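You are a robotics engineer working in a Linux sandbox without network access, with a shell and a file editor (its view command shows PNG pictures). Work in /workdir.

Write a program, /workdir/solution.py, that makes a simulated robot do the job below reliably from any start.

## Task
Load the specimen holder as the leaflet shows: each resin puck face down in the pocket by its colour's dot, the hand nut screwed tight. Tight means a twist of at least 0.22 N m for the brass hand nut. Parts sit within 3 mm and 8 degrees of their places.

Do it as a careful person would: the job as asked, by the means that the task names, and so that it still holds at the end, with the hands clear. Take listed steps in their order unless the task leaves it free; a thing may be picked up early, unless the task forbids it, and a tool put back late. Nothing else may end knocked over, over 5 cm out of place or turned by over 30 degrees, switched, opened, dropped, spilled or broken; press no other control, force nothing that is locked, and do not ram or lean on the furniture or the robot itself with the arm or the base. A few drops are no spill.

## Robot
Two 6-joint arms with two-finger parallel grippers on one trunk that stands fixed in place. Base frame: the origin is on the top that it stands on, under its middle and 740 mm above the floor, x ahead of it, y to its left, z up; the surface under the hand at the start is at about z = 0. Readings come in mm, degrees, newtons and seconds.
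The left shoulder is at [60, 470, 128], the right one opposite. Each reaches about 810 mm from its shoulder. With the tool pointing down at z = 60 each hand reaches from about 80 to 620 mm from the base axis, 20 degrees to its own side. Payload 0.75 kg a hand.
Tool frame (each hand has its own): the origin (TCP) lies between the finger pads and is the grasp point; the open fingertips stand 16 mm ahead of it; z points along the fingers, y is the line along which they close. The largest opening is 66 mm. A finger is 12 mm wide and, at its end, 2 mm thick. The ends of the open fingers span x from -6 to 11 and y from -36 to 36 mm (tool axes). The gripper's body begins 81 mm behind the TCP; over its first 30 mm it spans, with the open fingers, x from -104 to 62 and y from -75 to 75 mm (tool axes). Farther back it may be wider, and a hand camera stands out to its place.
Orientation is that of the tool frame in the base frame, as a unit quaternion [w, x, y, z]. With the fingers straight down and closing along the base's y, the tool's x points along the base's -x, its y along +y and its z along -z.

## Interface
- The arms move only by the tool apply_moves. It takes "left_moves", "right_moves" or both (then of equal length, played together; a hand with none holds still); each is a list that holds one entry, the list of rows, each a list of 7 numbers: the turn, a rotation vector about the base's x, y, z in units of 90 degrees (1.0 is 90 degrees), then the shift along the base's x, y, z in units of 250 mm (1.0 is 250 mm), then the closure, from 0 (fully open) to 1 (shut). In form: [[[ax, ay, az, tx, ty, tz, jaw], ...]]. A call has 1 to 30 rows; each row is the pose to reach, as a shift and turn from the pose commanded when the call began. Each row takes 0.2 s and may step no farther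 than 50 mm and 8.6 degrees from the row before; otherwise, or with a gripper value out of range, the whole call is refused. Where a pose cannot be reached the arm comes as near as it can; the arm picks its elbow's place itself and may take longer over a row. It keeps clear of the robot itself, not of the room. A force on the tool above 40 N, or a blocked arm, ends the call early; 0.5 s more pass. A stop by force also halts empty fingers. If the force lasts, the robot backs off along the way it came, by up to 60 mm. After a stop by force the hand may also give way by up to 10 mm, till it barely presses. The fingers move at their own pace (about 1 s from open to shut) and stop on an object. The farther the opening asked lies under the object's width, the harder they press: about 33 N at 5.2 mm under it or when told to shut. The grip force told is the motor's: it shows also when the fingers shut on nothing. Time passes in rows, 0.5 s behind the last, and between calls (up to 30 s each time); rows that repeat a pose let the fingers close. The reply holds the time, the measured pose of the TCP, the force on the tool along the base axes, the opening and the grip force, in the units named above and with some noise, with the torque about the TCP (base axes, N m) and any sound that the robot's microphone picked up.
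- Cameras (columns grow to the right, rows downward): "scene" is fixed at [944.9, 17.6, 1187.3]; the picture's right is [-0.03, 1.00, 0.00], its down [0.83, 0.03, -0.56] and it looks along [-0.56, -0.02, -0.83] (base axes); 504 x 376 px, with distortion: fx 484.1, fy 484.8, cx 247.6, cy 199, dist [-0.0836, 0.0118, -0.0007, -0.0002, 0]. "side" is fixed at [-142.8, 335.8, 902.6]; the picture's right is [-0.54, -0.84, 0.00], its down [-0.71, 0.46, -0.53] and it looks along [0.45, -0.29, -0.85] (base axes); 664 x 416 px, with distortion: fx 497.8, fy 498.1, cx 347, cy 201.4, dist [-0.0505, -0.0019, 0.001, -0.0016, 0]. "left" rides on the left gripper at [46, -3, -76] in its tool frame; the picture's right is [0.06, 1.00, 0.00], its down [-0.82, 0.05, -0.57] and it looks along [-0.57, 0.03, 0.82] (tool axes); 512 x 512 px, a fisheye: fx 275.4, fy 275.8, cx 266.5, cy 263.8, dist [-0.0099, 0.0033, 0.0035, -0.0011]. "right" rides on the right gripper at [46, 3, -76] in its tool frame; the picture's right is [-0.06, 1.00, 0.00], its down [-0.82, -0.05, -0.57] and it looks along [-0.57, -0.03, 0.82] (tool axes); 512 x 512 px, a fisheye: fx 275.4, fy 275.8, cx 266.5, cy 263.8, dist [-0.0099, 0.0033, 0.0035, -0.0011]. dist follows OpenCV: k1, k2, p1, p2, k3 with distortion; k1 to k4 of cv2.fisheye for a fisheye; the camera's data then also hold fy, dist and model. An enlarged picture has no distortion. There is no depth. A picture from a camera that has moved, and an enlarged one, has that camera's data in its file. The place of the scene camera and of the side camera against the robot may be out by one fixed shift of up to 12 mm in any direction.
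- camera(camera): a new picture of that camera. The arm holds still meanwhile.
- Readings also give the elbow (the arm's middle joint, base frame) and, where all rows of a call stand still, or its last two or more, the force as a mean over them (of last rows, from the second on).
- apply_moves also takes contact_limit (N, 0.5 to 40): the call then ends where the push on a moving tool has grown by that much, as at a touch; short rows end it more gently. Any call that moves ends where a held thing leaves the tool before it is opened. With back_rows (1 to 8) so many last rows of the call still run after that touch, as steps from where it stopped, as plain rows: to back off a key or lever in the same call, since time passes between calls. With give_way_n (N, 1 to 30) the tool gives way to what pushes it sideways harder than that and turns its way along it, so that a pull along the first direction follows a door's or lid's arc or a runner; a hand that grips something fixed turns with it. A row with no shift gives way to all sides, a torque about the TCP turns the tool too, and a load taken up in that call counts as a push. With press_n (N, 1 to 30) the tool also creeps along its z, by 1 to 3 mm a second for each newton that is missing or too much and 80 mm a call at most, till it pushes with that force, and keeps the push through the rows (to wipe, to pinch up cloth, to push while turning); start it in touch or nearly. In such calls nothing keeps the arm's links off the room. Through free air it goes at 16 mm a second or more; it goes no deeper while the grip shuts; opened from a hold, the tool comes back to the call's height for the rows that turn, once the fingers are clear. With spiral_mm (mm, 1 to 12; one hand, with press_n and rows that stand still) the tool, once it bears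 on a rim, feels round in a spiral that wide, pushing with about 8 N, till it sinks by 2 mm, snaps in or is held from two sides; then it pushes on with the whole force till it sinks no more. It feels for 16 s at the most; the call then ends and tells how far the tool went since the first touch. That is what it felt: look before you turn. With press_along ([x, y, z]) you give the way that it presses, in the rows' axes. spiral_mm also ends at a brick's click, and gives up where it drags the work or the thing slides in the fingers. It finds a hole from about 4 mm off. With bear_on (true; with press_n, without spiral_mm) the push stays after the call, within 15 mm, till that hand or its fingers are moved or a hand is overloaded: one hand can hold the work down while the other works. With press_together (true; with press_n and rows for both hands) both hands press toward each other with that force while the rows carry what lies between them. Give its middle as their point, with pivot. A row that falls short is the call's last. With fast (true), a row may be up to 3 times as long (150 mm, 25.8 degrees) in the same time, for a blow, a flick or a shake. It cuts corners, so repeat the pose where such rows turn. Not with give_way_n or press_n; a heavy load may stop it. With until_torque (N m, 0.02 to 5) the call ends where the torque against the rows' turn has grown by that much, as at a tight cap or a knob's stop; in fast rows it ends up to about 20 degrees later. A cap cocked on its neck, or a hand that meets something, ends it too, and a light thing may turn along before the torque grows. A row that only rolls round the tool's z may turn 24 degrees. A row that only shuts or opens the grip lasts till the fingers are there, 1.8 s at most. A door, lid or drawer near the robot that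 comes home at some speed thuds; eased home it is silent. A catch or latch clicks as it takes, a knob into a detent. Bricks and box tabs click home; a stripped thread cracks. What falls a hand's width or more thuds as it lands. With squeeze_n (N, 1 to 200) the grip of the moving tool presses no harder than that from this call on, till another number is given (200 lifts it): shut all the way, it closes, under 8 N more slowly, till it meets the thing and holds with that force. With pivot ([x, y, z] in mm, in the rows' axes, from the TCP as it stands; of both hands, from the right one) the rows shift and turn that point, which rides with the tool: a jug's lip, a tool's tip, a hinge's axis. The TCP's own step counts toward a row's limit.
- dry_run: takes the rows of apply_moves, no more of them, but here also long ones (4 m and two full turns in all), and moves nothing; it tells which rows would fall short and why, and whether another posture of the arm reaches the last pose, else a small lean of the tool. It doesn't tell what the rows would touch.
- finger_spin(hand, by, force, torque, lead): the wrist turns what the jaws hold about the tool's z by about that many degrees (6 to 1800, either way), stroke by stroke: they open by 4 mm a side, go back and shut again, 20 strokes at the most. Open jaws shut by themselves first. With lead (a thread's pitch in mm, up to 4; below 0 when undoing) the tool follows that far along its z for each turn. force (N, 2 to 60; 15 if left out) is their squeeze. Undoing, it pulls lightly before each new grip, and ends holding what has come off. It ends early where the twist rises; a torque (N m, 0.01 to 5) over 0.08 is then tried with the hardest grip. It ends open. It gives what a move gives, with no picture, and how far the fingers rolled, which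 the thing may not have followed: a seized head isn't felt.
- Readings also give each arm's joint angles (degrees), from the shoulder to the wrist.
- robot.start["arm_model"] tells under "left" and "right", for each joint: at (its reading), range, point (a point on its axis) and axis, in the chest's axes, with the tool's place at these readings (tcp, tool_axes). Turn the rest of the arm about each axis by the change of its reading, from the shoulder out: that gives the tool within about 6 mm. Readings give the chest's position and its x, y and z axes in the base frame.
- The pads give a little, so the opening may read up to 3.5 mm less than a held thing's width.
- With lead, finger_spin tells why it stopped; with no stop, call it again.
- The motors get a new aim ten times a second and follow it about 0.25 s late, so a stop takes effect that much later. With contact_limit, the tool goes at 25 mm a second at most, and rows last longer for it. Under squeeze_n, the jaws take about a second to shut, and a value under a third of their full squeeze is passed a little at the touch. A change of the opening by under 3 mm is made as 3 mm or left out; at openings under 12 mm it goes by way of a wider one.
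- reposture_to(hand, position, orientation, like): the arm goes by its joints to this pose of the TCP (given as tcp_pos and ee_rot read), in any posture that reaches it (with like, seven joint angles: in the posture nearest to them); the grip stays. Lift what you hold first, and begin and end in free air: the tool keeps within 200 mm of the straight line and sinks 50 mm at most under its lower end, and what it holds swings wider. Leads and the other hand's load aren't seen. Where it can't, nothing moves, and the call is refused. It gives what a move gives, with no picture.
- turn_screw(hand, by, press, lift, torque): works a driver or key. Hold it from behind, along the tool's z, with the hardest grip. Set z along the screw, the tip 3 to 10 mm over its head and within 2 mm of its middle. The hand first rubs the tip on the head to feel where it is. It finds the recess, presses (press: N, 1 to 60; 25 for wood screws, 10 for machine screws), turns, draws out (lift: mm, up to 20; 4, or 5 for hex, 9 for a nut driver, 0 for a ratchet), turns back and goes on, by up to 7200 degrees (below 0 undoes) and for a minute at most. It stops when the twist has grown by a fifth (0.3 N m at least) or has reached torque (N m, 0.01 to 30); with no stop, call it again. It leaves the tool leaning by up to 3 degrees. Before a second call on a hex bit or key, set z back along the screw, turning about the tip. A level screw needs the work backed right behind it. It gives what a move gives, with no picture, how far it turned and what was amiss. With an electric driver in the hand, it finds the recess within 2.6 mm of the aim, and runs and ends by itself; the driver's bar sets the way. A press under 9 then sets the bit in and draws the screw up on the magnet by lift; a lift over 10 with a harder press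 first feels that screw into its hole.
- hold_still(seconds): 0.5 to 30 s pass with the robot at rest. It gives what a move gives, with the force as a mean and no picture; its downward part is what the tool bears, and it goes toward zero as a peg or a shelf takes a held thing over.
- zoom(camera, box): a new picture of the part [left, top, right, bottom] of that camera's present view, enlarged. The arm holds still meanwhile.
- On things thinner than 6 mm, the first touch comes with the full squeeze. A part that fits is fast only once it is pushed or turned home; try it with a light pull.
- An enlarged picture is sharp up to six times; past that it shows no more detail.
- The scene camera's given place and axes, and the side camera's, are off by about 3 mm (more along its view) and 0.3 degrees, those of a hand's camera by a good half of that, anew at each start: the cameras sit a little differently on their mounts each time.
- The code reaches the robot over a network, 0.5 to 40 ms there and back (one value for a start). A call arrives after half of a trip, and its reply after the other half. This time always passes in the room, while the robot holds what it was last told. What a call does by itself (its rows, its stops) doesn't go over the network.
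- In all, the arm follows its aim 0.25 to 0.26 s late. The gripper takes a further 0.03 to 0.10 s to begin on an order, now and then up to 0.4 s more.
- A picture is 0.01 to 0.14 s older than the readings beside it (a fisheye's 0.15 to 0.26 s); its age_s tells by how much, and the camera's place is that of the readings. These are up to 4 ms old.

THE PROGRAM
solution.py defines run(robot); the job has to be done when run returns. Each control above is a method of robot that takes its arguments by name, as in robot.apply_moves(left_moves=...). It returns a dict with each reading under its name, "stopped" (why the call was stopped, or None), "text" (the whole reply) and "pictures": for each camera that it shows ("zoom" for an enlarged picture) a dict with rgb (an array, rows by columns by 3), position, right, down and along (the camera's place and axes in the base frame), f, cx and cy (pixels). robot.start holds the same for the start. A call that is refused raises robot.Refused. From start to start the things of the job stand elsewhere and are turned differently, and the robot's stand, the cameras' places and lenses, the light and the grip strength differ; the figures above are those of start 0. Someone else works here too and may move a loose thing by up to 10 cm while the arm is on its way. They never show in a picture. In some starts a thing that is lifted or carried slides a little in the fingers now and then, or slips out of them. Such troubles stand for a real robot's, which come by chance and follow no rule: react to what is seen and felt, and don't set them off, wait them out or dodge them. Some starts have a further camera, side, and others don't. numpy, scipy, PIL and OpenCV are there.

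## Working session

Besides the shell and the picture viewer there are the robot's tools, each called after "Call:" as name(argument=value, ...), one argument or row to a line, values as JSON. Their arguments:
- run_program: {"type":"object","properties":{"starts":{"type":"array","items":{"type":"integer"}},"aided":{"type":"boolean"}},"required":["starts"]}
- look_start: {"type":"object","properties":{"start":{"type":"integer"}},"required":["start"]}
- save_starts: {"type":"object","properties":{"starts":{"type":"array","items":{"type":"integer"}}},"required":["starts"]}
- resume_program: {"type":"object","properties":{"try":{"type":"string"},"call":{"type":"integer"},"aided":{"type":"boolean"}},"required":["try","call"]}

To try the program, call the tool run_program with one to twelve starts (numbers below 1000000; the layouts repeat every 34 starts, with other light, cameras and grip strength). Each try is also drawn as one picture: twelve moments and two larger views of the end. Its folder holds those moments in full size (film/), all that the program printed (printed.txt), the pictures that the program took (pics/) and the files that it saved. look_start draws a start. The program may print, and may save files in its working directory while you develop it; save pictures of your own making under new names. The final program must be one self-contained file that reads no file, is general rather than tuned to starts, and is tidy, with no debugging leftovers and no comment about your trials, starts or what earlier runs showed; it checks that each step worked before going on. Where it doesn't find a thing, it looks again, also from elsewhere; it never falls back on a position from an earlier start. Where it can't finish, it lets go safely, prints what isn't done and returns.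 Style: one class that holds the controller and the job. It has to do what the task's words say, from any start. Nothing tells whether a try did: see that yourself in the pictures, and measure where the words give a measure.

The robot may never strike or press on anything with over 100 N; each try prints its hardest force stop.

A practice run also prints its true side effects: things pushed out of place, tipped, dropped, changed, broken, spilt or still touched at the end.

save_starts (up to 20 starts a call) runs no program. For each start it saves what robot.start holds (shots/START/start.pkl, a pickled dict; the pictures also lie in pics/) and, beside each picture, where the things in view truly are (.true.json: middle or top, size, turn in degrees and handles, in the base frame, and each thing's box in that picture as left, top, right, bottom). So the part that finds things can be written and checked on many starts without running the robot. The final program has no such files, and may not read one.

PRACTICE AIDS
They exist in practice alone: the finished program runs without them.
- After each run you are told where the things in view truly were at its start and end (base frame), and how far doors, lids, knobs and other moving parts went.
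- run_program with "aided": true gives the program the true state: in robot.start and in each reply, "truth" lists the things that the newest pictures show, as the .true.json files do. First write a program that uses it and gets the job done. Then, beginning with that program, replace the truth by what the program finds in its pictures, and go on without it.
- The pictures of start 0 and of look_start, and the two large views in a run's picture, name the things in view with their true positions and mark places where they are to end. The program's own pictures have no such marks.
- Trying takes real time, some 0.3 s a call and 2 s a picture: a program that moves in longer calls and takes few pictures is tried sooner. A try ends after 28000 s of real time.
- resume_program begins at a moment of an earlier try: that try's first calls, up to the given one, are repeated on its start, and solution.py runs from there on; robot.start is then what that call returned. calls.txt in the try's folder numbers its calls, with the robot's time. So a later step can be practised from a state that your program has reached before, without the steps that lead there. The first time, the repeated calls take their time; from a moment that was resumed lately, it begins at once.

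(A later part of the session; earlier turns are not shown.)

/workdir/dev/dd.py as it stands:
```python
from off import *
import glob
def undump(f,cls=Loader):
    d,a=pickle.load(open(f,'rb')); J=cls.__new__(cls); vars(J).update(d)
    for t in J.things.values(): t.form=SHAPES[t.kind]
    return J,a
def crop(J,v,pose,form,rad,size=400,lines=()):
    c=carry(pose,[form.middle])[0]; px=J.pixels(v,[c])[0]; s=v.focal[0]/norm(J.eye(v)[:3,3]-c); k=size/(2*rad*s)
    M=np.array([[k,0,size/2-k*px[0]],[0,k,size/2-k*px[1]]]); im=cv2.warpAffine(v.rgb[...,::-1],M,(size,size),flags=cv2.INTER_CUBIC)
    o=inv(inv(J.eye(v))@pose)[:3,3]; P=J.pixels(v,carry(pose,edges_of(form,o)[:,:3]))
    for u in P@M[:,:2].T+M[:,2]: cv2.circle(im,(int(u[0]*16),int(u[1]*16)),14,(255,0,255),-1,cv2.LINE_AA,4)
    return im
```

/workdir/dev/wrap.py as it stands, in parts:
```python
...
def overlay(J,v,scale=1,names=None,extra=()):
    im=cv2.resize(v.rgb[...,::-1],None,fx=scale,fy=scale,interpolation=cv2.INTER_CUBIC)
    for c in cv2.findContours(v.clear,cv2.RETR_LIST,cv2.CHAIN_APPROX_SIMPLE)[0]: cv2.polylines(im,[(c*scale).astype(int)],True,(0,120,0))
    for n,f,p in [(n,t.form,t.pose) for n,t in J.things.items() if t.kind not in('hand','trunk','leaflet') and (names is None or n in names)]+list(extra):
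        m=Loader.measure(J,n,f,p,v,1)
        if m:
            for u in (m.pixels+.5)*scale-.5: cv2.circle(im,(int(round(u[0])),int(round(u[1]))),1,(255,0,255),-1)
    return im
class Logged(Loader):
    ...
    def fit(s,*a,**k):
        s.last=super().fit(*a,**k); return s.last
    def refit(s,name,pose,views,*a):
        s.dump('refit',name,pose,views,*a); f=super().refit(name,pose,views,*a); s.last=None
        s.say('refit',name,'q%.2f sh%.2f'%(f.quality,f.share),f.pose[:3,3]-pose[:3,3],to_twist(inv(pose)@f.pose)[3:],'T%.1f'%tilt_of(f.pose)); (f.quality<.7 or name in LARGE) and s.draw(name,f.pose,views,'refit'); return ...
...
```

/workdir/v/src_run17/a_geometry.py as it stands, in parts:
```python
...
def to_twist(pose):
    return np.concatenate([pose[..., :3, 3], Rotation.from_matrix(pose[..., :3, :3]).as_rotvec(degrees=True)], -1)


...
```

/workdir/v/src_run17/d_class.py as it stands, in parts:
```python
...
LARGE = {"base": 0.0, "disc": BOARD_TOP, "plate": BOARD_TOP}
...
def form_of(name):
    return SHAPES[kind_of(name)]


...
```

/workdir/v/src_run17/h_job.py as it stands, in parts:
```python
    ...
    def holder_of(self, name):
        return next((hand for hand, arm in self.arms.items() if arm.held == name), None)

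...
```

```bash
cd /workdir; cat src/b_shapes.py; cat src/e_gind.py
```

```text
# ------------------------------------------------------------------ the things

def rim(radius, z, at=(0, 0), half=(0, 0)):
    """Corners of a level circle or, with half sides, of a rectangle with round corners."""
    around = polar(1.0, np.arange(3.75, 360, 7.5))
    flat = np.add(at, radius * around + np.sign(around) * half)
    return np.column_stack([flat, np.full(len(flat), float(z))])


def solid(profile, at=(0, 0), half=(0, 0)):
    """A convex piece of a thing, given by (radius, z) pairs."""
    radii, heights = np.transpose(profile)
    return Record(at=np.array(at, float), half=np.array(half, float), radius=radii.max(),
                  low=heights.min(), high=heights.max(),
                  cloud=np.vstack([rim(radius, z, at, half) for radius, z in profile]))


def trace(corners, step):
    """Evenly spaced points along a closed polygon, each with its tangent."""
    closed = np.vstack([corners, corners[:1]])
    sides = np.diff(closed, axis=0)
    run = np.r_[0, np.cumsum(norm(sides, axis=1))]
    count = max(10, int(run[-1] / step))
    places = (np.arange(count) + 0.5) * run[-1] / count
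    index = np.searchsorted(run, places) - 1
    tangents = unit(sides[index])
    return np.hstack([closed[index] + tangents * (places - run[index])[:, None], tangents])


def shape(solids, above=(), below=(), holes=(), step=1.5, period=None, roughness=0.17):
    """A thing's solids, the lines that show from above and from below, and its through holes."""
    above = list(above) + [rim(radius, high, at) for at, radius, _, high in holes]
    lines = [np.vstack([np.zeros((0, 6))] + [trace(line, step) for line in side]) for side in (above, below)]
    bores = [Record(at=at, radius=radius, depth=high - low, edges=trace(rim(radius, low, at), step))
             for at, radius, low, high in holes if radius > 5]
    cloud = np.vstack([piece.cloud for piece in solids])
    return Record(solids=solids, above=lines[0], below=lines[1], bores=bores, step=step, period=period,
                  roughness=roughness, cloud=cloud, reach=norm(cloud, axis=1).max(),
                  middle=np.array([0, 0, (solids[0].low + solids[0].high) / 2]))


POCKETS = polar(52, np.arange(0, 360, 60))
DOTS = polar(74, np.arange(0, 360, 60))
PIN_HOLES = polar(64, np.array([30, 150, 270]))
DOWEL = polar(68, 90)
BOARD_TOP, BASE_TOP, DOWEL_TOP, STUD_TOP = 18.0, 12.0, 28.2, 75.0
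DISC_TOP, PUCK_HEIGHT, SPIGOT, PIN_HEIGHT, PLATE_HEIGHT = 10.0, 24.0, 9.0, 40.0, 20.0
THREAD, PITCH = 9.0, 1.5

SHAPES = {
    "base": shape([solid([(12, 0.6), (12, 11.2)], half=(73, 73)),
                   solid([(4.8, BASE_TOP), (4.8, 73), (4, STUD_TOP)]),
                   solid([(2.8, BASE_TOP), (2.8, 22), (1.3, DOWEL_TOP)], DOWEL)],
                  [rim(4, STUD_TOP)], step=4, period=90),
    "disc": shape([solid([(80, 0), (80, 9.5)]), solid([(14.9, 10.5), (14.9, 22)])],
                  [rim(79.8, 9.7), rim(14.3, 22), rim(5.3, 22.5)] + [rim(4.7, 10.1, at) for at in DOTS],
                  holes=[(at, 15.7, 0.2, 9.1) for at in POCKETS] + [(at, 4.3, 0, 9.3) for at in PIN_HOLES]
                  + [(DOWEL, 3.4, 0, 9.4)], step=4, period=60),
    "plate": shape([solid([(76, 0.75), (76, 5.25)]), solid([(14.8, 6.4), (14.8, 19.2)])],
                   [rim(14.2, 19.4), rim(5.4, 19.5)],
                   holes=[(at, 8, 0.9, 5.1) for at in POCKETS] + [(at, 6.55, 0.9, 5.1) for at in PIN_HOLES],
                   step=4, period=60),
    "board": shape([solid([(8, 0), (8, BOARD_TOP)], half=(102, 117))],
                   [rim(8, BOARD_TOP, half=(102, 117))], step=8, period=180),
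    "leaflet": shape([solid([(1, -25), (1, 8)], (152, 0), (152, 220))]),
    "trunk": shape([solid([(50, 0), (50, 1000)])]
                   + [solid([(105, 0), (105, 220)], shoulder[:2]) for shoulder in SHOULDER.values()]),
    "hand": shape([solid([(1, z[0]), (1, z[1])], (x.mean(), 0), (np.ptp(x) / 2, y[1])) for x, y, z in HAND_BOXES]
                  + [solid([(8, -74), (8, 10)], (3, 0), (4, 18))]),
    "puck": shape([solid([(14.1, 0), (15, 0.8), (15, PUCK_HEIGHT - 1), (14, PUCK_HEIGHT)])],
                  [rim(14, PUCK_HEIGHT), rim(15, PUCK_HEIGHT - 1)], [rim(14.1, 0), rim(15, 0.8)]),
    "pin": shape([solid([(6, SPIGOT), (6, 35.1), (3.5, PIN_HEIGHT)]), solid([(2.8, 0), (3.9, 1.5), (3.9, SPIGOT)])],
                 [rim(3.5, PIN_HEIGHT)], step=1),
    "nut": shape([solid([(17.3, 4), (18.1, 5), (18.1, 14.9), (17.3, 16)]), solid([(13, 0), (13, 4)])],
                 [rim(17.3, 16), rim(6.1, 16)], [rim(13, 0), rim(6.1, 0)], roughness=0.35),
}

# How a small part may rest: its slant, the span of headings, and how many of these are fitted.
POSTURES = {"puck": ((0, 1, 1), (45, 360, 4), (90, 180, 4)), "pin": ((0, 1, 1), (45, 360, 2), (90, 360, 2)),
            "nut": ((0, 1, 1), (30, 360, 2), (60, 360, 4), (90, 180, 4))}


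def lining(form, offset):
    """Points that lie by the offset outside of a small part's main solid; below zero is inside."""
    body = form.solids[0]
    side = [rim(body.radius + offset, z)[::4] for z in np.linspace(body.low + 3, body.high - 3, 3)]
    return np.vstack(side + [rim(0.6 * body.radius, z)[::8] for z in (body.low - 1.5 * offset, body.high + 1.5 * offset)])


def flipped(form, pose):
    return twisted(pose, np.array([0, 0, 0, 180, 0, 0]), form.middle)


def resting(form, slant):
    """The pose in which a small part, slanted so, touches the ground under the origin."""
    pose = turn("y", -slant) @ shift(*-form.middle)
    return shift(z=-carry(pose, form.cloud)[:, 2].min()) @ pose


def distance(form, points):
    """Signed distance of points, given in a thing's frame, from the thing."""
    least = np.inf
    for piece in form.solids:
        aside = norm(np.maximum(abs(points[..., :2] - piece.at) - piece.half, 0), axis=-1) - piece.radius
        along = np.maximum(piece.low - points[..., 2], points[..., 2] - piece.high)
        least = np.minimum(least, np.hypot(np.maximum(aside, 0), np.maximum(along, 0))
                           + np.minimum(np.maximum(aside, along), 0))
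    inside = np.flatnonzero(least < 0)
    for bore in form.bores:
        least[inside[norm(points[inside, :2] - bore.at, axis=1) < bore.radius]] = 0
    return least


def outline(piece, eye, step):
    """Points and tangents of a solid's silhouette as seen from the eye, in the thing's frame."""
    rays = piece.cloud - eye
    seen = rays @ across(rays.mean(0)).T
    flat = seen[:, :2] / np.maximum(seen[:, 2:], 1)
    return trace(piece.cloud[cv2.convexHull(np.float32(flat * 1e3), returnPoints=False)[:, 0]], step)


def behind(solids, points, eye, margin):
    """Which points the solids, grown by the margin, hide from the eye; all in the thing's frame."""
    rays = eye - points
    rays[abs(rays[:, 2]) < 1e-6, 2] = 1e-6
    hidden = np.zeros(len(points), bool)
    for piece in solids:
        ends = (np.array([[piece.low - margin], [piece.high + margin]]) - points[:, 2]) / rays[:, 2]
        first, last = np.maximum(ends.min(0), 0), np.minimum(ends.max(0), 1)
        start = points[:, :2] - piece.at
        nearest = -(start * rays[:, :2]).sum(1) / ((rays[:, :2] ** 2).sum(1) + 1e-9)
        flat = start + np.minimum(np.maximum(nearest, first), last)[:, None] * rays[:, :2]
        gap = norm(np.maximum(abs(flat) - piece.half, 0), axis=1) - piece.radius
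        hidden |= (first < last) & (gap < margin)
    return hidden


def edges_of(form, eye):
    """The edges of a shape that the eye sees when nothing else is in the way."""
    edges = np.vstack([outline(piece, eye, form.step) for piece in form.solids]
                      + [form.above[form.above[:, 2] < eye[2] - 8], form.below[form.below[:, 2] > eye[2] + 8]])
    found = [edges[~behind(form.solids, edges[:, :3], eye, -0.95)]]
    for bore in form.bores:
        rays = eye - bore.edges[:, :3]
        mouth = bore.edges[:, :3] + rays * bore.depth / np.maximum(rays[:, 2:], 1)
        found.append(bore.edges[(norm(mouth[:, :2] - bore.at, axis=1) < bore.radius - 1)
                                & ~behind(form.solids[1:], mouth, eye, 0)])
    return np.vstack(found)

    # -------------------------------------------------------------- finding things

    def resolve_turn(self, name, views):
        """Of the turns in which a large part looks nearly alike, take the one that fits best."""
        thing = self.things[name]

        def agreement(pose):
            seen = [self.measure(name, thing.form, pose, view, 1.5) for view in self.facing(views, pose[:3, 3])]
            return sum((e.trust * (abs(e.offsets) < 1.8 * e.noise) - 0.5).sum() for e in seen if e)

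        thing.pose = max(thing.pose @ turn("z", np.arange(0, 360, thing.form.period)), key=agreement)

    def facing(self, views, point):
        """The views that show a point from above."""
        return [view for view in views if self.plan_view(view, point[None], 0.45)[1][0]]

    def set_white(self, views):
        """Take the table's tone as each camera's white."""
        grid = level_grid(*BENCH, 0, 12)
        for hand, arm in self.arms.items():
            plans = [self.plan_view(view, grid) for view in views if view.hand == hand]
            tones = np.vstack([tone[shown] for tone, shown in plans])
            arm.white = arm.white + np.median(tones[tones[:, 0] >= np.median(tones[:, 0])], axis=0)

    def mean_over(self, views, points, value, steep=0.55):
        """A function of the points' tones, averaged over the views that show them."""
        total = count = 0
        for view in views:
            tone, shown = self.plan_view(view, points, steep)
            total, count = total + value(tone) * shown, count + shown
        return np.float32(total / (count + 0.05))

    def find_boards(self, views):
        form = SHAPES["board"]
        for hand, side in SIDE.items():
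            area = np.sort([[220, 100 * side], [440, 380 * side]], axis=0)
            own = [view for view in views if view.hand == hand]
            guess, = self.match_level(form, own, area, 0, np.arange(0, 180, 4))
            found = self.fit(None, form, guess, own, [5, 5, 0.01, 0.01, 0.01, 3], (5, 3, 2, 1.5))
            self.add(hand + " board", "board", found.pose)

    def find_leaflet(self, views):
        """The leaflet stands where its print comes out sharpest when all views are laid on it."""
        cell, best = 4, (0, None)
        grid = level_grid((15, -440), (135, 440), 0, cell)
        window = ramp(abs(np.arange(-220, 221, cell)), 220, 180)
        for x in range(450, 551, 10):
            for yaw in (-4, 0, 4):
                plane = shift(x) @ turn("z", yaw) @ turn("y", -60)
                mosaic = self.mean_over(views, carry(plane, grid), lambda tone: tone[..., 0], -1)
                sharp = np.convolve((np.diff(mosaic, axis=1) ** 2).sum(1), window, "same")
                if sharp.max() > best[0]:
                    best = sharp.max(), plane @ shift(y=grid[np.argmax(sharp), 0, 1])
        self.add("leaflet", "leaflet", best[1])

    def read_dots(self, views):
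        """Each puck's pocket, by the dots on the disc."""
        dots = carry(self.things["disc"].pose, np.column_stack([DOTS, np.full(len(DOTS), DISC_TOP)]))
        patches = dots[:, None] + rim(1.5, 0)[::8]
        suits = [self.mean_over(views, patches, lambda tone: likeness(tone, colour)).mean(1) for colour in COLOURS]
        return dict(zip(PUCKS, linear_sum_assignment(np.array(suits), maximize=True)[1]))

    def room(self, points, but):
        """How far the points are from all known things but the named ones; below zero is inside."""
        flat = points.reshape(-1, 3)
        room = np.full(len(flat), 50.0)
        for name, thing in self.things.items():
            if name not in but:
                near = norm(flat - thing.pose[:3, 3], axis=1) < thing.form.reach + 50
                room[near] = np.minimum(room[near], distance(thing.form, carry(inv(thing.pose), flat[near])))
        return room.reshape(points.shape[:-1])

    def tint(self, name, points, views):
        """How much the views show a small part's colour at the points."""
        return self.mean_over(views, points, lambda tone: likeness(tone, colour_of(name)), 0.45)

    def seeds(self, name, views, area):
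        """Places in the area where the views agree on a blob of a part's colour, likeliest first."""
        cell = 3
        grid = np.array([level_grid(area[0] - 30, area[1] + 30, z, cell) for z in (6, 16, 26, 36, 48)])
        blobs = np.array([blob_map(level, form_of(name).solids[0].radius / cell) for level in self.tint(name, grid, views)])
        blobs[((grid[..., :2] < area[0]) | (grid[..., :2] > area[1])).any(-1)] = 0
        likely = blobs > 0.03
        blobs[likely] *= self.room(grid[likely], [name]) > 4
        best, level = blobs.max(0), blobs.argmax(0)
        best *= best == cv2.dilate(best, np.ones((5, 5), np.uint8))
        return [grid[level[at]][at] for at in peaks_of(best, 6, 14 / cell) if best[at] > max(0.03, 0.4 * best.max())]

    def postures(self, name, seed, views):
        """Poses of a small part near the seed that fill its colour's blob, a few for each slant."""
        form, cell, half = form_of(name), 2.0, 20
        cube = np.stack(np.meshgrid(*[np.arange(-half, half + 1)] * 3, indexing="ij"), -1)
        filled = self.tint(name, seed + cell * cube, views).ravel()
        strides = np.array([(2 * half + 1) ** 2, 2 * half + 1, 1])
        moves = cube[half - 4:half + 5, half - 4:half + 5, half - 5:half + 6].reshape(-1, 3)
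        inside, outside = lining(form, -2), lining(form, 3)
        poses = []
        for slant, span, count in POSTURES[kind_of(name)]:
            turns = turn("z", np.arange(0, span, 15)) @ turn("y", slant) @ shift(*-form.middle)
            cells = [(np.rint(carry(turns, points) / cell).astype(int) + half) @ strides for points in (inside, outside)]
            score = np.subtract(*[filled[index[..., None] + moves @ strides].mean(1) for index in cells])
            score[carry(turns, form.cloud)[..., 2].min(1)[:, None] + seed[2] + cell * moves[:, 2] < -2] = -1
            for part in np.array_split(np.arange(len(turns)), count):
                which, move = np.unravel_index(np.argmax(score[part]), score[part].shape)
                poses.append(shift(*seed + cell * moves[move]) @ turns[part[which]])
        return poses

    def guesses(self, name, views, area):
        """Sets of poses that a small part may have: where it was, on a blob of its colour, under a ring."""
        form = form_of(name)
        if name in self.things:
            yield [self.things[name].pose]
        for seed in self.seeds(name, views, area):
            if facing := self.facing(views, seed):
                yield self.postures(name, seed, facing)
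        for foot in (0, BOARD_TOP) if name not in PINS else ():
            for pose in self.match_level(form, views, area, foot, [0], count=12, apart=15):
                if self.merit(name, Record(pose=pose, quality=1.0, share=2.0), views) > 0.3:
                    yield [pose]

    def tones_on(self, name, pose, points, views):
        """Tones of points on a part's surface in each view, and which of them show there."""
        tones, shown = map(np.array, zip(*[self.plan_view(view, carry(pose, points), -1) for view in views]))
        for row, view in zip(shown, views):
            eye = self.eye(view)[:3, 3]
            row &= ~behind(form_of(name).solids, points, carry(inv(pose), [eye])[0], -0.7)
            row &= ~self.hidden(carry(pose, points), eye, (name, view.hand, "trunk"))
        return tones, shown

    def face_evidence(self, name, pose, views):
        """Above zero where a puck's lower end shows the metal spot, or its upper end shows none."""
        evidence = 0.0
        for z, sense in ((0, 1), (PUCK_HEIGHT, -1)):
            points = np.vstack([rim(3, z)[::4], rim(11, z)[::4]])
            for view, tones, shown in zip(views, *self.tones_on(name, pose, points, views)):
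                facing = -sense * unit(carry(inv(pose), [self.eye(view)[:3, 3]])[0] - [0, 0, z])[2]
                spot, ring = (tone[ok] for tone, ok in zip(np.split(tones, 2), np.split(shown, 2)))
                if facing > 0.25 and min(len(spot), len(ring)) > 4:
                    contrast = norm(np.median(spot, axis=0) - np.median(ring, axis=0))
                    evidence += sense * facing ** 2 * (2 * ramp(contrast, 0.04, 0.14) - 1)
        return evidence

    def merit(self, name, found, views):
        """How well a fitted small part agrees with the edges and colours seen and with the other things."""
        def buried(points):
            return np.mean(np.minimum(self.room(points, [name]), points[:, 2]) < -1)

        core = carry(found.pose, lining(form_of(name), -3))
        overlap = buried(core)
        if name == "nut":
            overlap += 0.3 * buried(carry(found.pose, rim(12, 0.7)))
        if name in PINS:
            tones, shown = self.tones_on(name, found.pose, rim(3.9, 3.5)[::3], views)
            overlap += 0.3 * likeness(tones[shown], "brass").sum() / (shown.sum() + 3)
        tint = self.tint(name, core, views).mean()
        return found.quality * ramp(tint, 0.08, 0.42) * ramp(found.share, 0.4, 1.4) - overlap

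    def cover(self, name, pose, views):
        """How much of its colour a small part's silhouette covers, less what else it covers."""
        form, total = form_of(name), 0.0
        coloured = form.solids[:1] if name in PINS else form.solids
        for view in views:
            eye = carry(inv(pose), [self.eye(view)[:3, 3]])[0]
            points = form.middle + level_grid((-27, -27), (28, 28), 0, 1.2).reshape(-1, 3) @ across(eye - form.middle)
            points = carry(pose, points[behind(coloured, 2 * points - eye, eye, 0)])
            tone, shown = self.plan_view(view, points, -1)
            shown &= ~self.hidden(points, self.eye(view)[:3, 3], (name, view.hand, "trunk"))
            total += (likeness(tone[shown], colour_of(name)) - 0.35).sum()
        return total / len(views) / (35 * form.solids[0].radius)

    def examine(self, name, poses, views):
        """The best fit of a small part that starts from one of the poses, with its merit."""
        form = form_of(name)
        views = self.facing(views, carry(poses[0], [form.middle])[0])
        if len(views) < 2:
            return Record(merit=0.0)
        fits = [Record(pose=pose) for pose in poses]
        if name not in PUCKS:
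            fits += [Record(pose=flipped(form, pose)) for pose in poses]
        for keep, spread, reaches in ((4, 4, (4, 3, 2)), (1, 2, (2.5, 2, 1.5, 1, 0.8))):
            fits = [self.fit(name, form, fit.pose, views, spread * np.array([1, 1, 1, 5, 5, 0.01]), reaches, 0.6)
                    for fit in fits]
            for fit in fits:
                fit.merit = self.merit(name, fit, views)
            fits = sorted(fits, key=lambda fit: -fit.merit - 1.5 * self.cover(name, fit.pose, views))[:keep]
        if name in PUCKS and self.face_evidence(name, fits[0].pose, views) < 0:
            fits[0].pose = flipped(form, fits[0].pose)
        return fits[0]

    def find_small(self, name, views, area):
        """The best fit of a small part within the area, with its merit."""
        best = Record(merit=0.0)
        for poses in self.guesses(name, views, area):
            best = max(best, self.examine(name, poses, views), key=lambda fit: fit.merit)
            if best.merit > 0.72:
                break
        return best

    def find_large(self, name, views, area):
        """Find a large part that has been moved or dropped; tells whether it was seen."""
        thing = self.things[name]
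        if name in self.seated:
            feet, yaws, spread = [thing.pose[2, 3]], np.arange(-28, 29, 4), [4, 4, 1, 0.3, 0.3, 3]
        else:
            feet, yaws, spread = range(0, 55, 9), np.arange(0, 60, 5), [6, 6, 6, 6, 6, 3]
        best = max((self.fit(name, thing.form, guess, views, spread, (8, 6, 5, 4, 3, 2, 1.5, 1)) for foot in feet
                    for guess in self.match_level(thing.form, views, area, foot, yaw_of(thing.pose) + yaws, count=2)),
                   key=lambda fit: fit.quality * min(fit.share, 0.5))
        if best.quality > 0.55:
            self.shift_thing(name, best.pose)
            if name not in self.seated:
                self.resolve_turn(name, views)
        return best.quality > 0.55
```

```bash
cd /workdir; cat > dev/t16.py <<'E'
from dd import *
import sys,re
from wrap import overlay
ims=[]
for d in sorted(glob.glob('/workdir/runs/017_start*')):
  for f in sorted(glob.glob(d+'/st/*_refit.pkl')):
    J,a=undump(f); name,pose,views=a[:3]
    if name not in LARGE or not J.holder_of(name): continue
    pose=J.things[name].pose
    f0=J.refit(name,pose,views,2.,3.)
    f1=J.fit(name,form_of(name),pose,views,[6,6,6,6,6,4],(10,8,6,5,4,3,2,1.5,1,.8),.3)
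    f2=J.fit(name,form_of(name),f1.pose,views,[6,6,6,6,6,4],(4,3,2,1.5,1,.8),1.5)
    fs=[J.fit(name,form_of(name),f2.pose,[v],[6,6,6,6,6,4],(6,5,4,3,2,1.5,1,.8),.3) for v in views]
    print(d[-7:],f[-14:-10],name,'q %.2f %.2f %.2f'%(f0.quality,f1.quality,f2.quality),to_twist(inv(pose)@f0.pose),to_twist(inv(pose)@f2.pose),' '.join('%.2f %s'%(x.quality,x.pose[:3,3]-f2.pose[:3,3]) for x in fs))
    if len(ims)<4 and f0.quality<.45 and '006' in f[-14:]: ims+=[overlay(J,v,names=[],extra=[(name,form_of(name),f2.pose)]) for v in views]
cv2.imwrite('/tmp/m.png',np.vstack([np.hstack(ims[:2]),np.hstack(ims[2:4])]))
E
cd dev; timeout 550 python3 t16.py
```

```text
_start0 0063 disc q 0.29 0.31 0.70 [-0.6 -0.9  0.2 -1.  -1.5 -0.1] [-0.8 -1.2  0.9  0.1 -0.3 -0.6] 0.75 [-0.1  1.4  1.9] 0.71 [-0.1 -1.6 -1.2]
_start0 0069 disc q 0.58 0.58 0.73 [-0.7 -1.4  0.8 -0.5 -0.5 -0.5] [-0.8 -1.6  1.1 -0.1 -0.2 -0.6] 0.71 [-0.2 -1.3  0.1] 0.76 [0.5 0.7 0.5]
_start0 0089 disc q 0.30 0.59 0.66 [-0.6 -1.1  0.3  0.   1.6 -0.6] [-2.1 -1.4 -2.2 -2.7  6.  -0. ] 0.75 [ 0.1  1.1 -0.5] 0.67 [ 0.8 -1.9  1.3]
_start0 0111 disc q 0.27 0.35 0.43 [-0.7 -0.7 -0.4 -1.   0.1  0.9] [ 0.2  0.2 -0.8 -2.6  4.5 -0.3] 0.72 [-1.   0.2 -1.1] 0.74 [-0.5  2.4  5.3]
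_start0 0204 disc q 0.37 0.30 0.70 [ 1.4 -0.1  0.8  0.1 -1.2 -0.5] [ 0.5 -0.5  2.1  0.4 -0.8 -0.6] 0.75 [-0.3  0.9  2.8] 0.72 [-0.5 -0.7 -2.2]
_start0 0210 disc q 0.56 0.56 0.73 [-0.6 -0.8  0.2 -0.3 -0.9 -0.6] [-0.5 -1.   0.3  0.2 -0.5 -0.6] 0.70 [-0.5 -0.9 -0.2] 0.79 [0.5 0.7 0.7]
_start0 0812 plate q 0.76 0.76 0.79 [-0.5  0.3 -0.1 -0.1  0.2  0.8] [-0.6  0.6 -0.7  0.1  0.3  0.8] 0.77 [ 0.8 -0.4  0. ] 0.83 [-0.9  0.1 -0.4]
_start1 0062 disc q 0.43 0.41 0.72 [ 1.1 -0.6  0.3  0.  -0.8 -0.3] [ 1.1 -1.1  0.4  0.  -0.4 -0.3] 0.68 [0.  1.3 0.6] 0.77 [ 0.4 -0.9 -0.7]
_start1 0576 plate q 0.83 0.83 0.88 [ 0.3 -0.7 -0.4 -0.2  0.4  0.3] [ 0.9 -0.6 -0.6 -0.2  0.2  0.2] 0.86 [0.3 0.2 0.7] 0.91 [-1.  -0.6 -1.3]
start10 0063 disc q 0.52 0.53 0.67 [ 1.2  0.8 -0.2  0.5 -0.7  0.1] [ 1.2  0.2 -0.1  0.3 -0.5  0.2] 0.75 [-0.3  0.3  1.6] 0.67 [-0.  -0.4 -1. ]
start10 0611 plate q 0.33 0.81 0.84 [-0.3 -0.5 -0.6 -0.8  0.4  0.2] [-0.6 -0.  -5.7 -0.2  0.5 -0.3] 0.77 [ 0.5 -0.3 -0. ] 0.91 [-0.8 -0.1 -0.3]
start11 0121 disc q 0.51 0.50 0.77 [ 0.1 -0.5 -0.2 -0.2 -0.6 -0.4] [ 0.3 -0.7  0.   0.3  0.  -0.5] 0.80 [0.  0.8 1.2] 0.80 [-0.1 -1.3 -0.4]
start11 0671 plate q 0.75 0.75 0.84 [-0.1  0.3  1.1 -0.2 -0.   0.5] [0.2 0.2 0.8 0.1 0.  0.5] 0.84 [ 0.5 -0.9  0.1] 0.87 [-0.5  0.3 -0.6]
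_start2 0063 disc q 0.74 0.74 0.75 [ 0.5 -1.6 -0.6 -0.  -0.1 -0. ] [ 0.4 -1.6 -0.6  0.  -0.  -0. ] 0.72 [-0.2  0.4 -0. ] 0.79 [ 0.5 -0.4  0.1]
_start2 0507 plate q 0.88 0.88 0.88 [-1.   0.7  0.9  0.3  0.1  0.2] [-0.9  0.6  0.7  0.2  0.1  0.1] 0.86 [ 0.5 -0.1 -0.1] 0.92 [-0.6 -0.2 -0.2]
start22 0063 disc q 0.48 0.48 0.72 [-2.  -0.5  0.9 -0.2 -0.1 -0.3] [-2.  -0.6  0.4  0.1 -0.2 -0.4] 0.70 [-0.1  1.1  0.6] 0.73 [ 0.3 -1.  -0.5]
start22 0627 plate q 0.70 0.69 0.85 [-0.5 -0.3  0.8  0.1 -0.5  0.6] [ 0.  -0.2  0.4 -0.1 -0.5  0.4] 0.83 [ 0.1 -0.8  0.9] 0.88 [-0.2  0.4 -1.3]
start29 0062 disc q 0.46 0.39 0.79 [ 0.5  0.2  0.6  0.1 -0.5 -0.3] [ 2.8  0.5  0.6 -0.1 -0.7 -0. ] 0.77 [-0.7  1.7  0.8] 0.81 [ 1.  -1.6 -0.7]
start29 0082 disc q 0.47 0.37 0.79 [ 0.8 -0.1 -0.8 -0.   0.3  0.2] [ 2.2  0.2 -2.1 -0.1  0.2  0.2] 0.80 [ 0.2 -1.1 -1.7] 0.81 [-0.4  1.2  1.5]
start29 0106 disc q 0.70 0.70 0.78 [ 1.9 -0.1 -0.8 -0.3  0.2 -0.1] [ 1.4 -0.  -1.1 -0.2  0.4 -0.2] 0.81 [ 0.2  1.9 -1. ] 0.78 [ 0.6 -1.4  1. ]
start29 0716 plate q 0.84 0.83 0.86 [ 0.3  0.1  0.4 -0.1 -0.6  0.2] [-0.1  0.   0.1 -0.  -0.5  0.2] 0.83 [0.4 0.4 0.2] 0.91 [-0.8 -0.8 -0.6]
start32 0064 disc q 0.37 0.43 0.78 [ 2.3  2.2 -0.7 -0.6 -0.6  0.5] [ 0.6  3.2 -4.6  0.1  0.   0.3] 0.80 [0.3 1.4 1.4] 0.78 [-0.4 -1.3 -1.3]
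start33 0062 disc q 0.61 0.61 0.76 [-2.   1.3  0.4  0.4 -0.1 -0. ] [-2.   0.9  0.3  0.2 -0.  -0. ] 0.68 [-0.2  0.8  0.5] 0.80 [ 0.2 -0.8 -0.5]
start33 0599 plate q 0.77 0.77 0.80 [ 0.4 -0.2 -0.9 -0.4 -0.   0.1] [ 0.4 -0.2 -1.1 -0.4  0.2  0.2] 0.81 [ 0.2 -0.6  0.1] 0.75 [-0.3  0.6 -0.1]
_start6 0065 disc q 0.43 0.37 0.73 [ 0.4 -0.2  0.3  0.4 -0.7 -0.8] [-1.7 -0.3  0.6  0.1 -0.4 -0.8] 0.76 [0.1 1.4 1.2] 0.69 [-0.1 -1.8 -0.8]
_start6 0152 disc q 0.37 0.38 0.73 [-1.5 -0.2  0.2 -0.5 -1.4 -0.8] [-1.4 -0.4  0.5  0.1 -0.7 -0.8] 0.80 [-0.   1.2  1.2] 0.71 [-0.  -1.5 -0.7]
_start6 0235 disc q 0.40 0.31 0.75 [ 0.3  0.1 -0.3 -0.  -1.4 -0.5] [-1.3 -0.3  0.3  0.4 -0.9 -0.8] 0.79 [0.1 1.3 1.7] 0.71 [-0.2 -1.5 -1.3]
_start6 0318 disc q 0.34 0.34 0.72 [-1.1 -0.2  0.3 -1.  -1.  -0.6] [-1.3 -0.2  0.8  0.2 -0.6 -0.7] 0.77 [0.1 1.4 1.2] 0.68 [-0.  -1.7 -0.7]
_start6 0324 disc q 0.48 0.50 0.75 [-1.3  0.2  0.5  0.1 -0.8 -1.1] [-1.3 -0.3  0.7  0.2 -0.7 -0.7] 0.71 [-0.2 -1.2 -0.4] 0.79 [0.4 0.7 0.8]
_start6 0804 plate q 0.54 0.55 0.79 [-0.6 -0.   0.   0.3 -1.1  0.7] [-1.1  0.5 -0.5 -0.1  0.1  0.8] 0.78 [ 0.4 -1.4  0.1] 0.82 [-0.2  1.  -0.4]
_start7 0062 disc q 0.46 0.48 0.76 [-2.  -1.4  0.3  0.6  0.1 -0.2] [-1.8 -1.8 -0.   0.1 -0.3 -0. ] 0.75 [0.3 1.4 0.5] 0.77 [-0.2 -1.2 -0.6]
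_start7 0586 plate q 0.86 0.86 0.86 [-0.3  0.1 -0.1 -0.1  0.2  0.4] [-0.1  0.2 -0.4  0.   0.2  0.4] 0.83 [ 0.2 -0.3  0.5] 0.89 [-0.4  0.3 -0.5]
_start9 0062 disc q 0.62 0.62 0.73 [ 0.9  0.2  0.9 -0.1 -0.   0.3] [ 0.5  0.5  0.6  0.3 -0.2  0.4] 0.76 [0.7 0.2 0.4] 0.74 [-0.7 -0.5 -0.3]
_start9 0518 plate q 0.89 0.89 0.91 [-0.1 -0.6  0.1  0.2  0.1 -0.3] [-0.  -0.1 -0.4  0.5  0.1 -0.4] 0.89 [ 0.6 -0.4  0.2] 0.93 [-0.8  0.3 -0.4]
```

View /tmp/m.png

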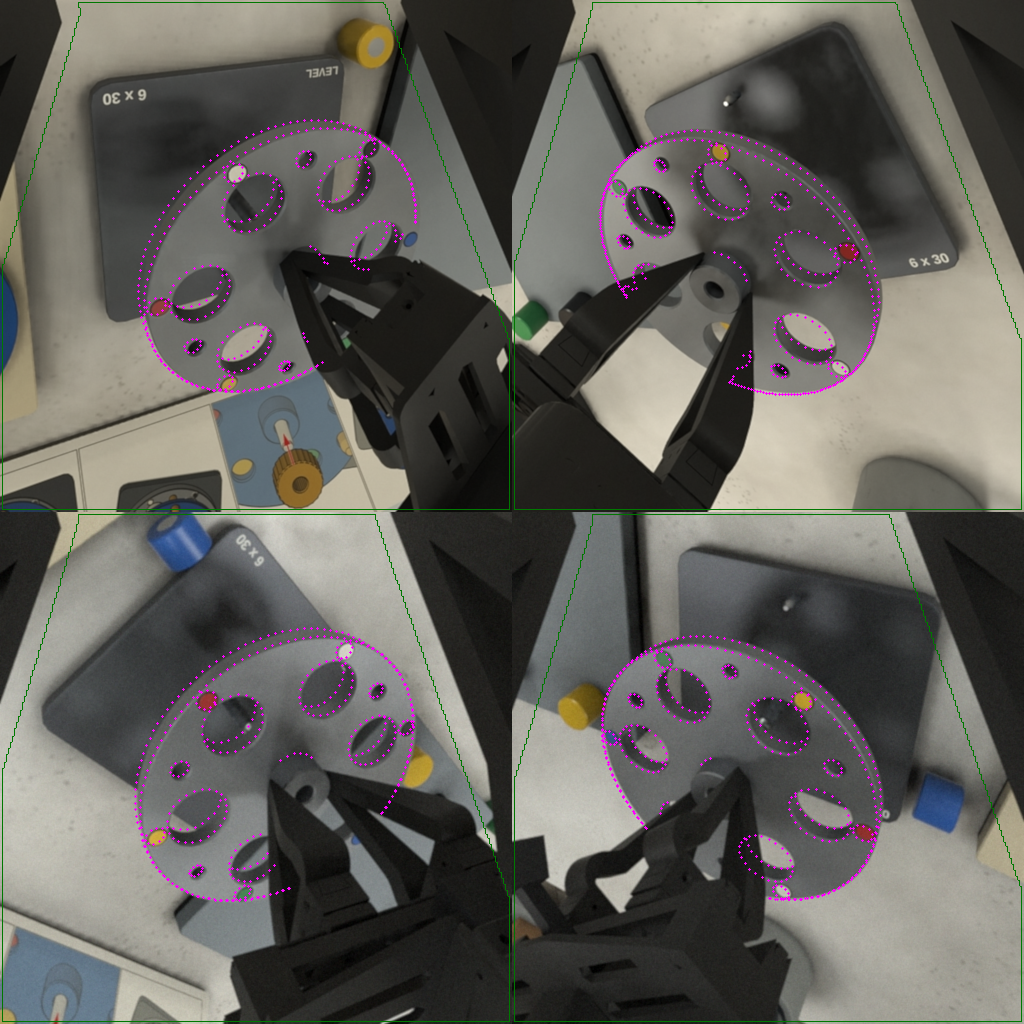

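```bash
cd /workdir; for s in 0 1 2 6 7 9 10 11 22 29 32 33; do echo "-- $s"; grep -h "lower (63\|lower (39" runs/017_start$s/dbg.txt | cut -c1-120; done; grep -A17 "^\[83\]" runs/017_start0/lower.txt; sed -n 60,130p runs/017_start0/dbg.txt | grep -v "refit disc q0.[12]" | cut -c1-150
```

```text
-- 0
[83 t171 cpu66] lower (63,) {'guided': True} n15 end 46.9 [  0.1  -0.7 -46.8   0.1  -0.3   0.2]
[105 t197 cpu69] lower (63,) {'guided': True} n17 end 59.2 [ -2.    4.7 -59.2   0.6   0.6   0.2]
[231 t410 cpu88] lower (63,) {'guided': True} n22 end 0.8 [-0.  -0.3 -0.8 -0.   0.3 -0.2]
[831 t1168 cpu124] lower (39,) {'guided': True} n20 end 0.6 [-0.2  0.1 -0.6 -0.1  0.1  0.2]
-- 1
[83 t157 cpu48] lower (63,) {'guided': True} n22 end 0.6 [-1.1  0.5 -0.6  0.5  0.3 -0.1]
[593 t822 cpu75] lower (39,) {'guided': True} n18 end 0.4 [-0.2 -0.5 -0.4 -0.2  0.2  0. ]
-- 2
[84 t155 cpu67] lower (63,) {'guided': True} n22 end 0.3 [-0.2  0.4 -0.3  0.3  0.1  0.1]
[525 t727 cpu93] lower (39,) {'guided': True} n19 end 0.6 [-0.3 -0.4 -0.6  0.1  0.1 -0.2]
-- 6
[349 t610 cpu112] lower (63,) {'guided': True} n26 end 0.6 [ 0.1  0.3 -0.6  0.2  0.3 -0.2]
[822 t1204 cpu136] lower (39,) {'guided': True} n19 end -0.1 [ 0.6  0.5  0.1 -0.1  0.1  0.2]
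-- 7
[82 t155 cpu51] lower (63,) {'guided': True} n21 end 0.6 [ 0.6  1.5 -0.6  0.5 -0.   0.1]
[603 t844 cpu86] lower (39,) {'guided': True} n18 end 0.6 [ 0.6  0.3 -0.6 -0.1 -0.  -0.3]
-- 9
[84 t156 cpu48] lower (63,) {'guided': True} n23 end 0.9 [ 0.5  0.8 -0.9 -0.1 -0.1 -0.1]
[535 t742 cpu69] lower (39,) {'guided': True} n18 end 0.5 [ 0.3 -0.6 -0.5 -0.1 -0.2  0.1]
-- 10
[89 t160 cpu52] lower (63,) {'guided': True} n27 end -0.5 [-0.   0.5  0.5  0.4  0.3  0.1]
[626 t848 cpu84] lower (39,) {'guided': True} n16 end 0.6 [-0.3 -0.1 -0.6 -0.  -0.2 -0.3]
-- 11
[143 t276 cpu79] lower (63,) {'guided': True} n23 end 0.9 [ 0.4 -0.7 -0.9 -0.1 -0.1  0.1]
[688 t1020 cpu118] lower (39,) {'guided': True} n18 end 0.9 [ 0.4  0.6 -0.9 -0.2 -0.1 -0.1]
-- 22
[85 t155 cpu50] lower (63,) {'guided': True} n23 end 0.4 [-0.3  0.  -0.4  0.3 -0.1 -0.1]
[646 t880 cpu96] lower (39,) {'guided': True} n20 end 0.6 [-0.6  0.6 -0.6 -0.4  0.   0. ]
-- 29
[77 t151 cpu54] lower (63,) {'guided': True} n16 end 63.2 [ -0.2  -2.4 -60.9  -0.1   0.2   0. ]
[101 t176 cpu56] lower (63,) {'guided': True} n20 end 61.0 [ -0.7  -0.7 -60.6   0.6   0.3   0.1]
[132 t203 cpu57] lower (63,) {'guided': True} n27 end 0.1 [-0.3  0.6 -0.1  0.1  0.1 -0.1]
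[733 t965 cpu88] lower (39,) {'guided': True} n18 end 0.6 [-0.  -0.1 -0.6 -0.4  0.2  0. ]
-- 32
[83 t159 cpu60] lower (63,) {'guided': True} n20 end 0.8 [ 0.2 -0.7 -0.8  0.4  0.3  0.3]
-- 33
[81 t154 cpu72] lower (63,) {'guided': True} n20 end 0.6 [ 0.   1.  -0.6  0.3  0.2 -0.1]
[620 t914 cpu142] lower (39,) {'guided': True} n22 end 0.5 [ 0.1  0.4 -0.5 -0.3  0.3 -0.2]
[83] left (63,) {'guided': True}
[[  0.7  -0.7 -80.4  -0.1  -0.9   0.5   0.   -0.5   0.2  -2.9]
 [ -0.6  -0.3 -80.2  -0.   -0.5  -0.   -3.    0.2  -0.8  -1.2]
 [ -0.8   0.2 -78.7   0.1  -0.6  -0.   -3.    0.8  -1.3  -1.3]
 [ -0.5   0.1 -75.7   0.1  -0.6  -0.1  -3.    0.8  -0.8  -1.6]
 [ -0.1   0.3 -72.7   0.1  -0.6  -0.1  -3.   -0.1  -0.9  -1.1]
 [  0.4   0.3 -69.    0.1  -0.6  -0.1  -3.   -0.1  -0.7  -1.5]
 [  0.6   0.1 -66.5  -0.1  -0.3   0.1  -3.    0.9  -0.5  -1.1]
 [  0.9  -0.3 -62.4  -0.1  -0.3   0.2  -3.   -0.1  -0.3  -2.1]
 [  0.7  -0.1 -61.6  -0.2  -0.3   0.2  -1.   -0.2   0.9   1.2]
 [  0.1   0.5 -61.2  -0.   -0.2   0.2  -3.    1.   -0.2   5.4]
 [  0.1  -0.7 -53.6   0.   -0.1   0.2  -5.    0.7  -0.8  -1.5]
 [ -0.2  -0.5 -49.8   0.   -0.1   0.2  -5.    0.1   1.    0.6]
 [  0.1  -0.7 -47.    0.1  -0.3   0.2  -5.   -0.4   0.4   7. ]
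 [  0.1  -0.7 -46.9   0.1  -0.3   0.2  -1.5  -1.5   2.6   7.3]
 [  0.1  -0.7 -46.8   0.1  -0.3   0.2   6.   -3.1   7.5  -2.1]]
[105] left (63,) {'guided': True}
[[  1.8  -2.9 -80.5  -6.2  -4.    0.4   0.    2.4  -4.3  -6. ]
[89 t183 cpu67] refit disc q0.30 sh1.49 [-1.1  0.5  0.4] [ 0.   1.6 -0.6] T2.1
[89 t183 cpu67] refit disc q0.59 sh1.47 [-0.2  0.2 -3.7] [ 2.  -2.6  0. ] T7.4
[89 t183 cpu67] refit disc q0.34 sh1.51 [-1.2 -0.   1. ] [-2.5  2.9  0.7] T4.6
[89 t183 cpu68] refit disc q0.59 sh1.47 [-0.2  0.3  0. ] [ 2.  -2.6  0.1] T7.4
[105 t197 cpu69] lower (63,) {'guided': True} n17 end 59.2 [ -2.    4.7 -59.2   0.6   0.6   0.2]
[111 t209 cpu69] track base True q0.59 sh0.94 [-0.   0.5  0.4 -0.1 -0.  -0.1]
[111 t209 cpu70] refit disc q0.40 sh1.51 [ 0.4 -0.7 -1.2] [ 2.1 -2.8 -0.4] T6.4
[111 t209 cpu70] refit disc q0.42 sh1.52 [ 0.3 -0.1  2.3] [ 2.  -2.6 -0.3] T6.6
[111 t209 cpu71] SETBACK disc it does not sit in the fingers as it should
[128 t226 cpu71] lower () {'entry': 18, 'guided': True} n17 end 0.0 [-0.2 -0.2 -0.   0.3  0.3 -0.4]
[166 t302 cpu74] track base True q0.82 sh7.49 [-0.9 -1.2 -1.2 -0.1  0.2  0.2]
[166 t302 cpu74] track disc True q0.74 sh7.50 [ 1.3  0.8  1.4 -0.3  0.4  0.1]
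[166 t302 cpu75] track plate True q0.76 sh8.20 [-0.1  0.   0.1  0.  -0.   0. ]
[166 t302 cpu82] == work_on disc
[170 t318 cpu82] track disc True q0.70 sh1.82 [-0.4  0.1  0.7  0.1 -0.1 -0. ]
[170 t318 cpu83] plan left final cost 1.0 (0.3 0.2) lean 10(+10) 10(+10) open 48.0 48.0
[172 t323 cpu83] refit disc q0.76 sh0.90 [-0.2  0.  -0.3] [-0.1  0.   0.1] T0.1
[185 t334 cpu83] lower () {'entry': 15} n12 end 0.6 [ 0.6 -0.6 -0.6 -0.2 -0.1 -0.1]
[186 t336 cpu83] shut 29.7 33.5
[193 t353 cpu83] track base False q0.55 sh0.98 [ 0.8  1.1  0.9  0.1 -0.2 -0.1]
[198 t364 cpu84] find_large base True [311.9 -22.7   0.4] T0.0
[204 t376 cpu84] track base True q0.66 sh0.98 [ 0.2 -0.6  0.6 -0.1  0.2  0.1]
[204 t376 cpu84] refit disc q0.37 sh1.51 [-0.  -1.5  0.8] [ 0.1 -1.2 -0.5] T0.6
[204 t376 cpu85] refit disc q0.37 sh1.51 [-0.  -1.5  0.8] [ 0.1 -1.2 -0.5] T0.6
[204 t376 cpu85] refit disc q0.37 sh1.51 [-1.7  0.3  1.4] [ 0.9  0.2 -0.8] T1.4
[204 t376 cpu86] SETBACK disc it does not sit in the fingers as it should
[204 t376 cpu86] == work_on disc
[210 t393 cpu86] track base True q0.90 sh0.96 [-0.3  0.  -0.  -0.  -0.1  0. ]
[210 t393 cpu86] refit disc q0.56 sh1.47 [-0.9  0.6  0.2] [-0.3 -0.9 -0.6] T0.8
[210 t393 cpu87] refit disc q0.56 sh1.47 [-0.9  0.6  0.2] [-0.3 -0.9 -0.6] T0.8
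```

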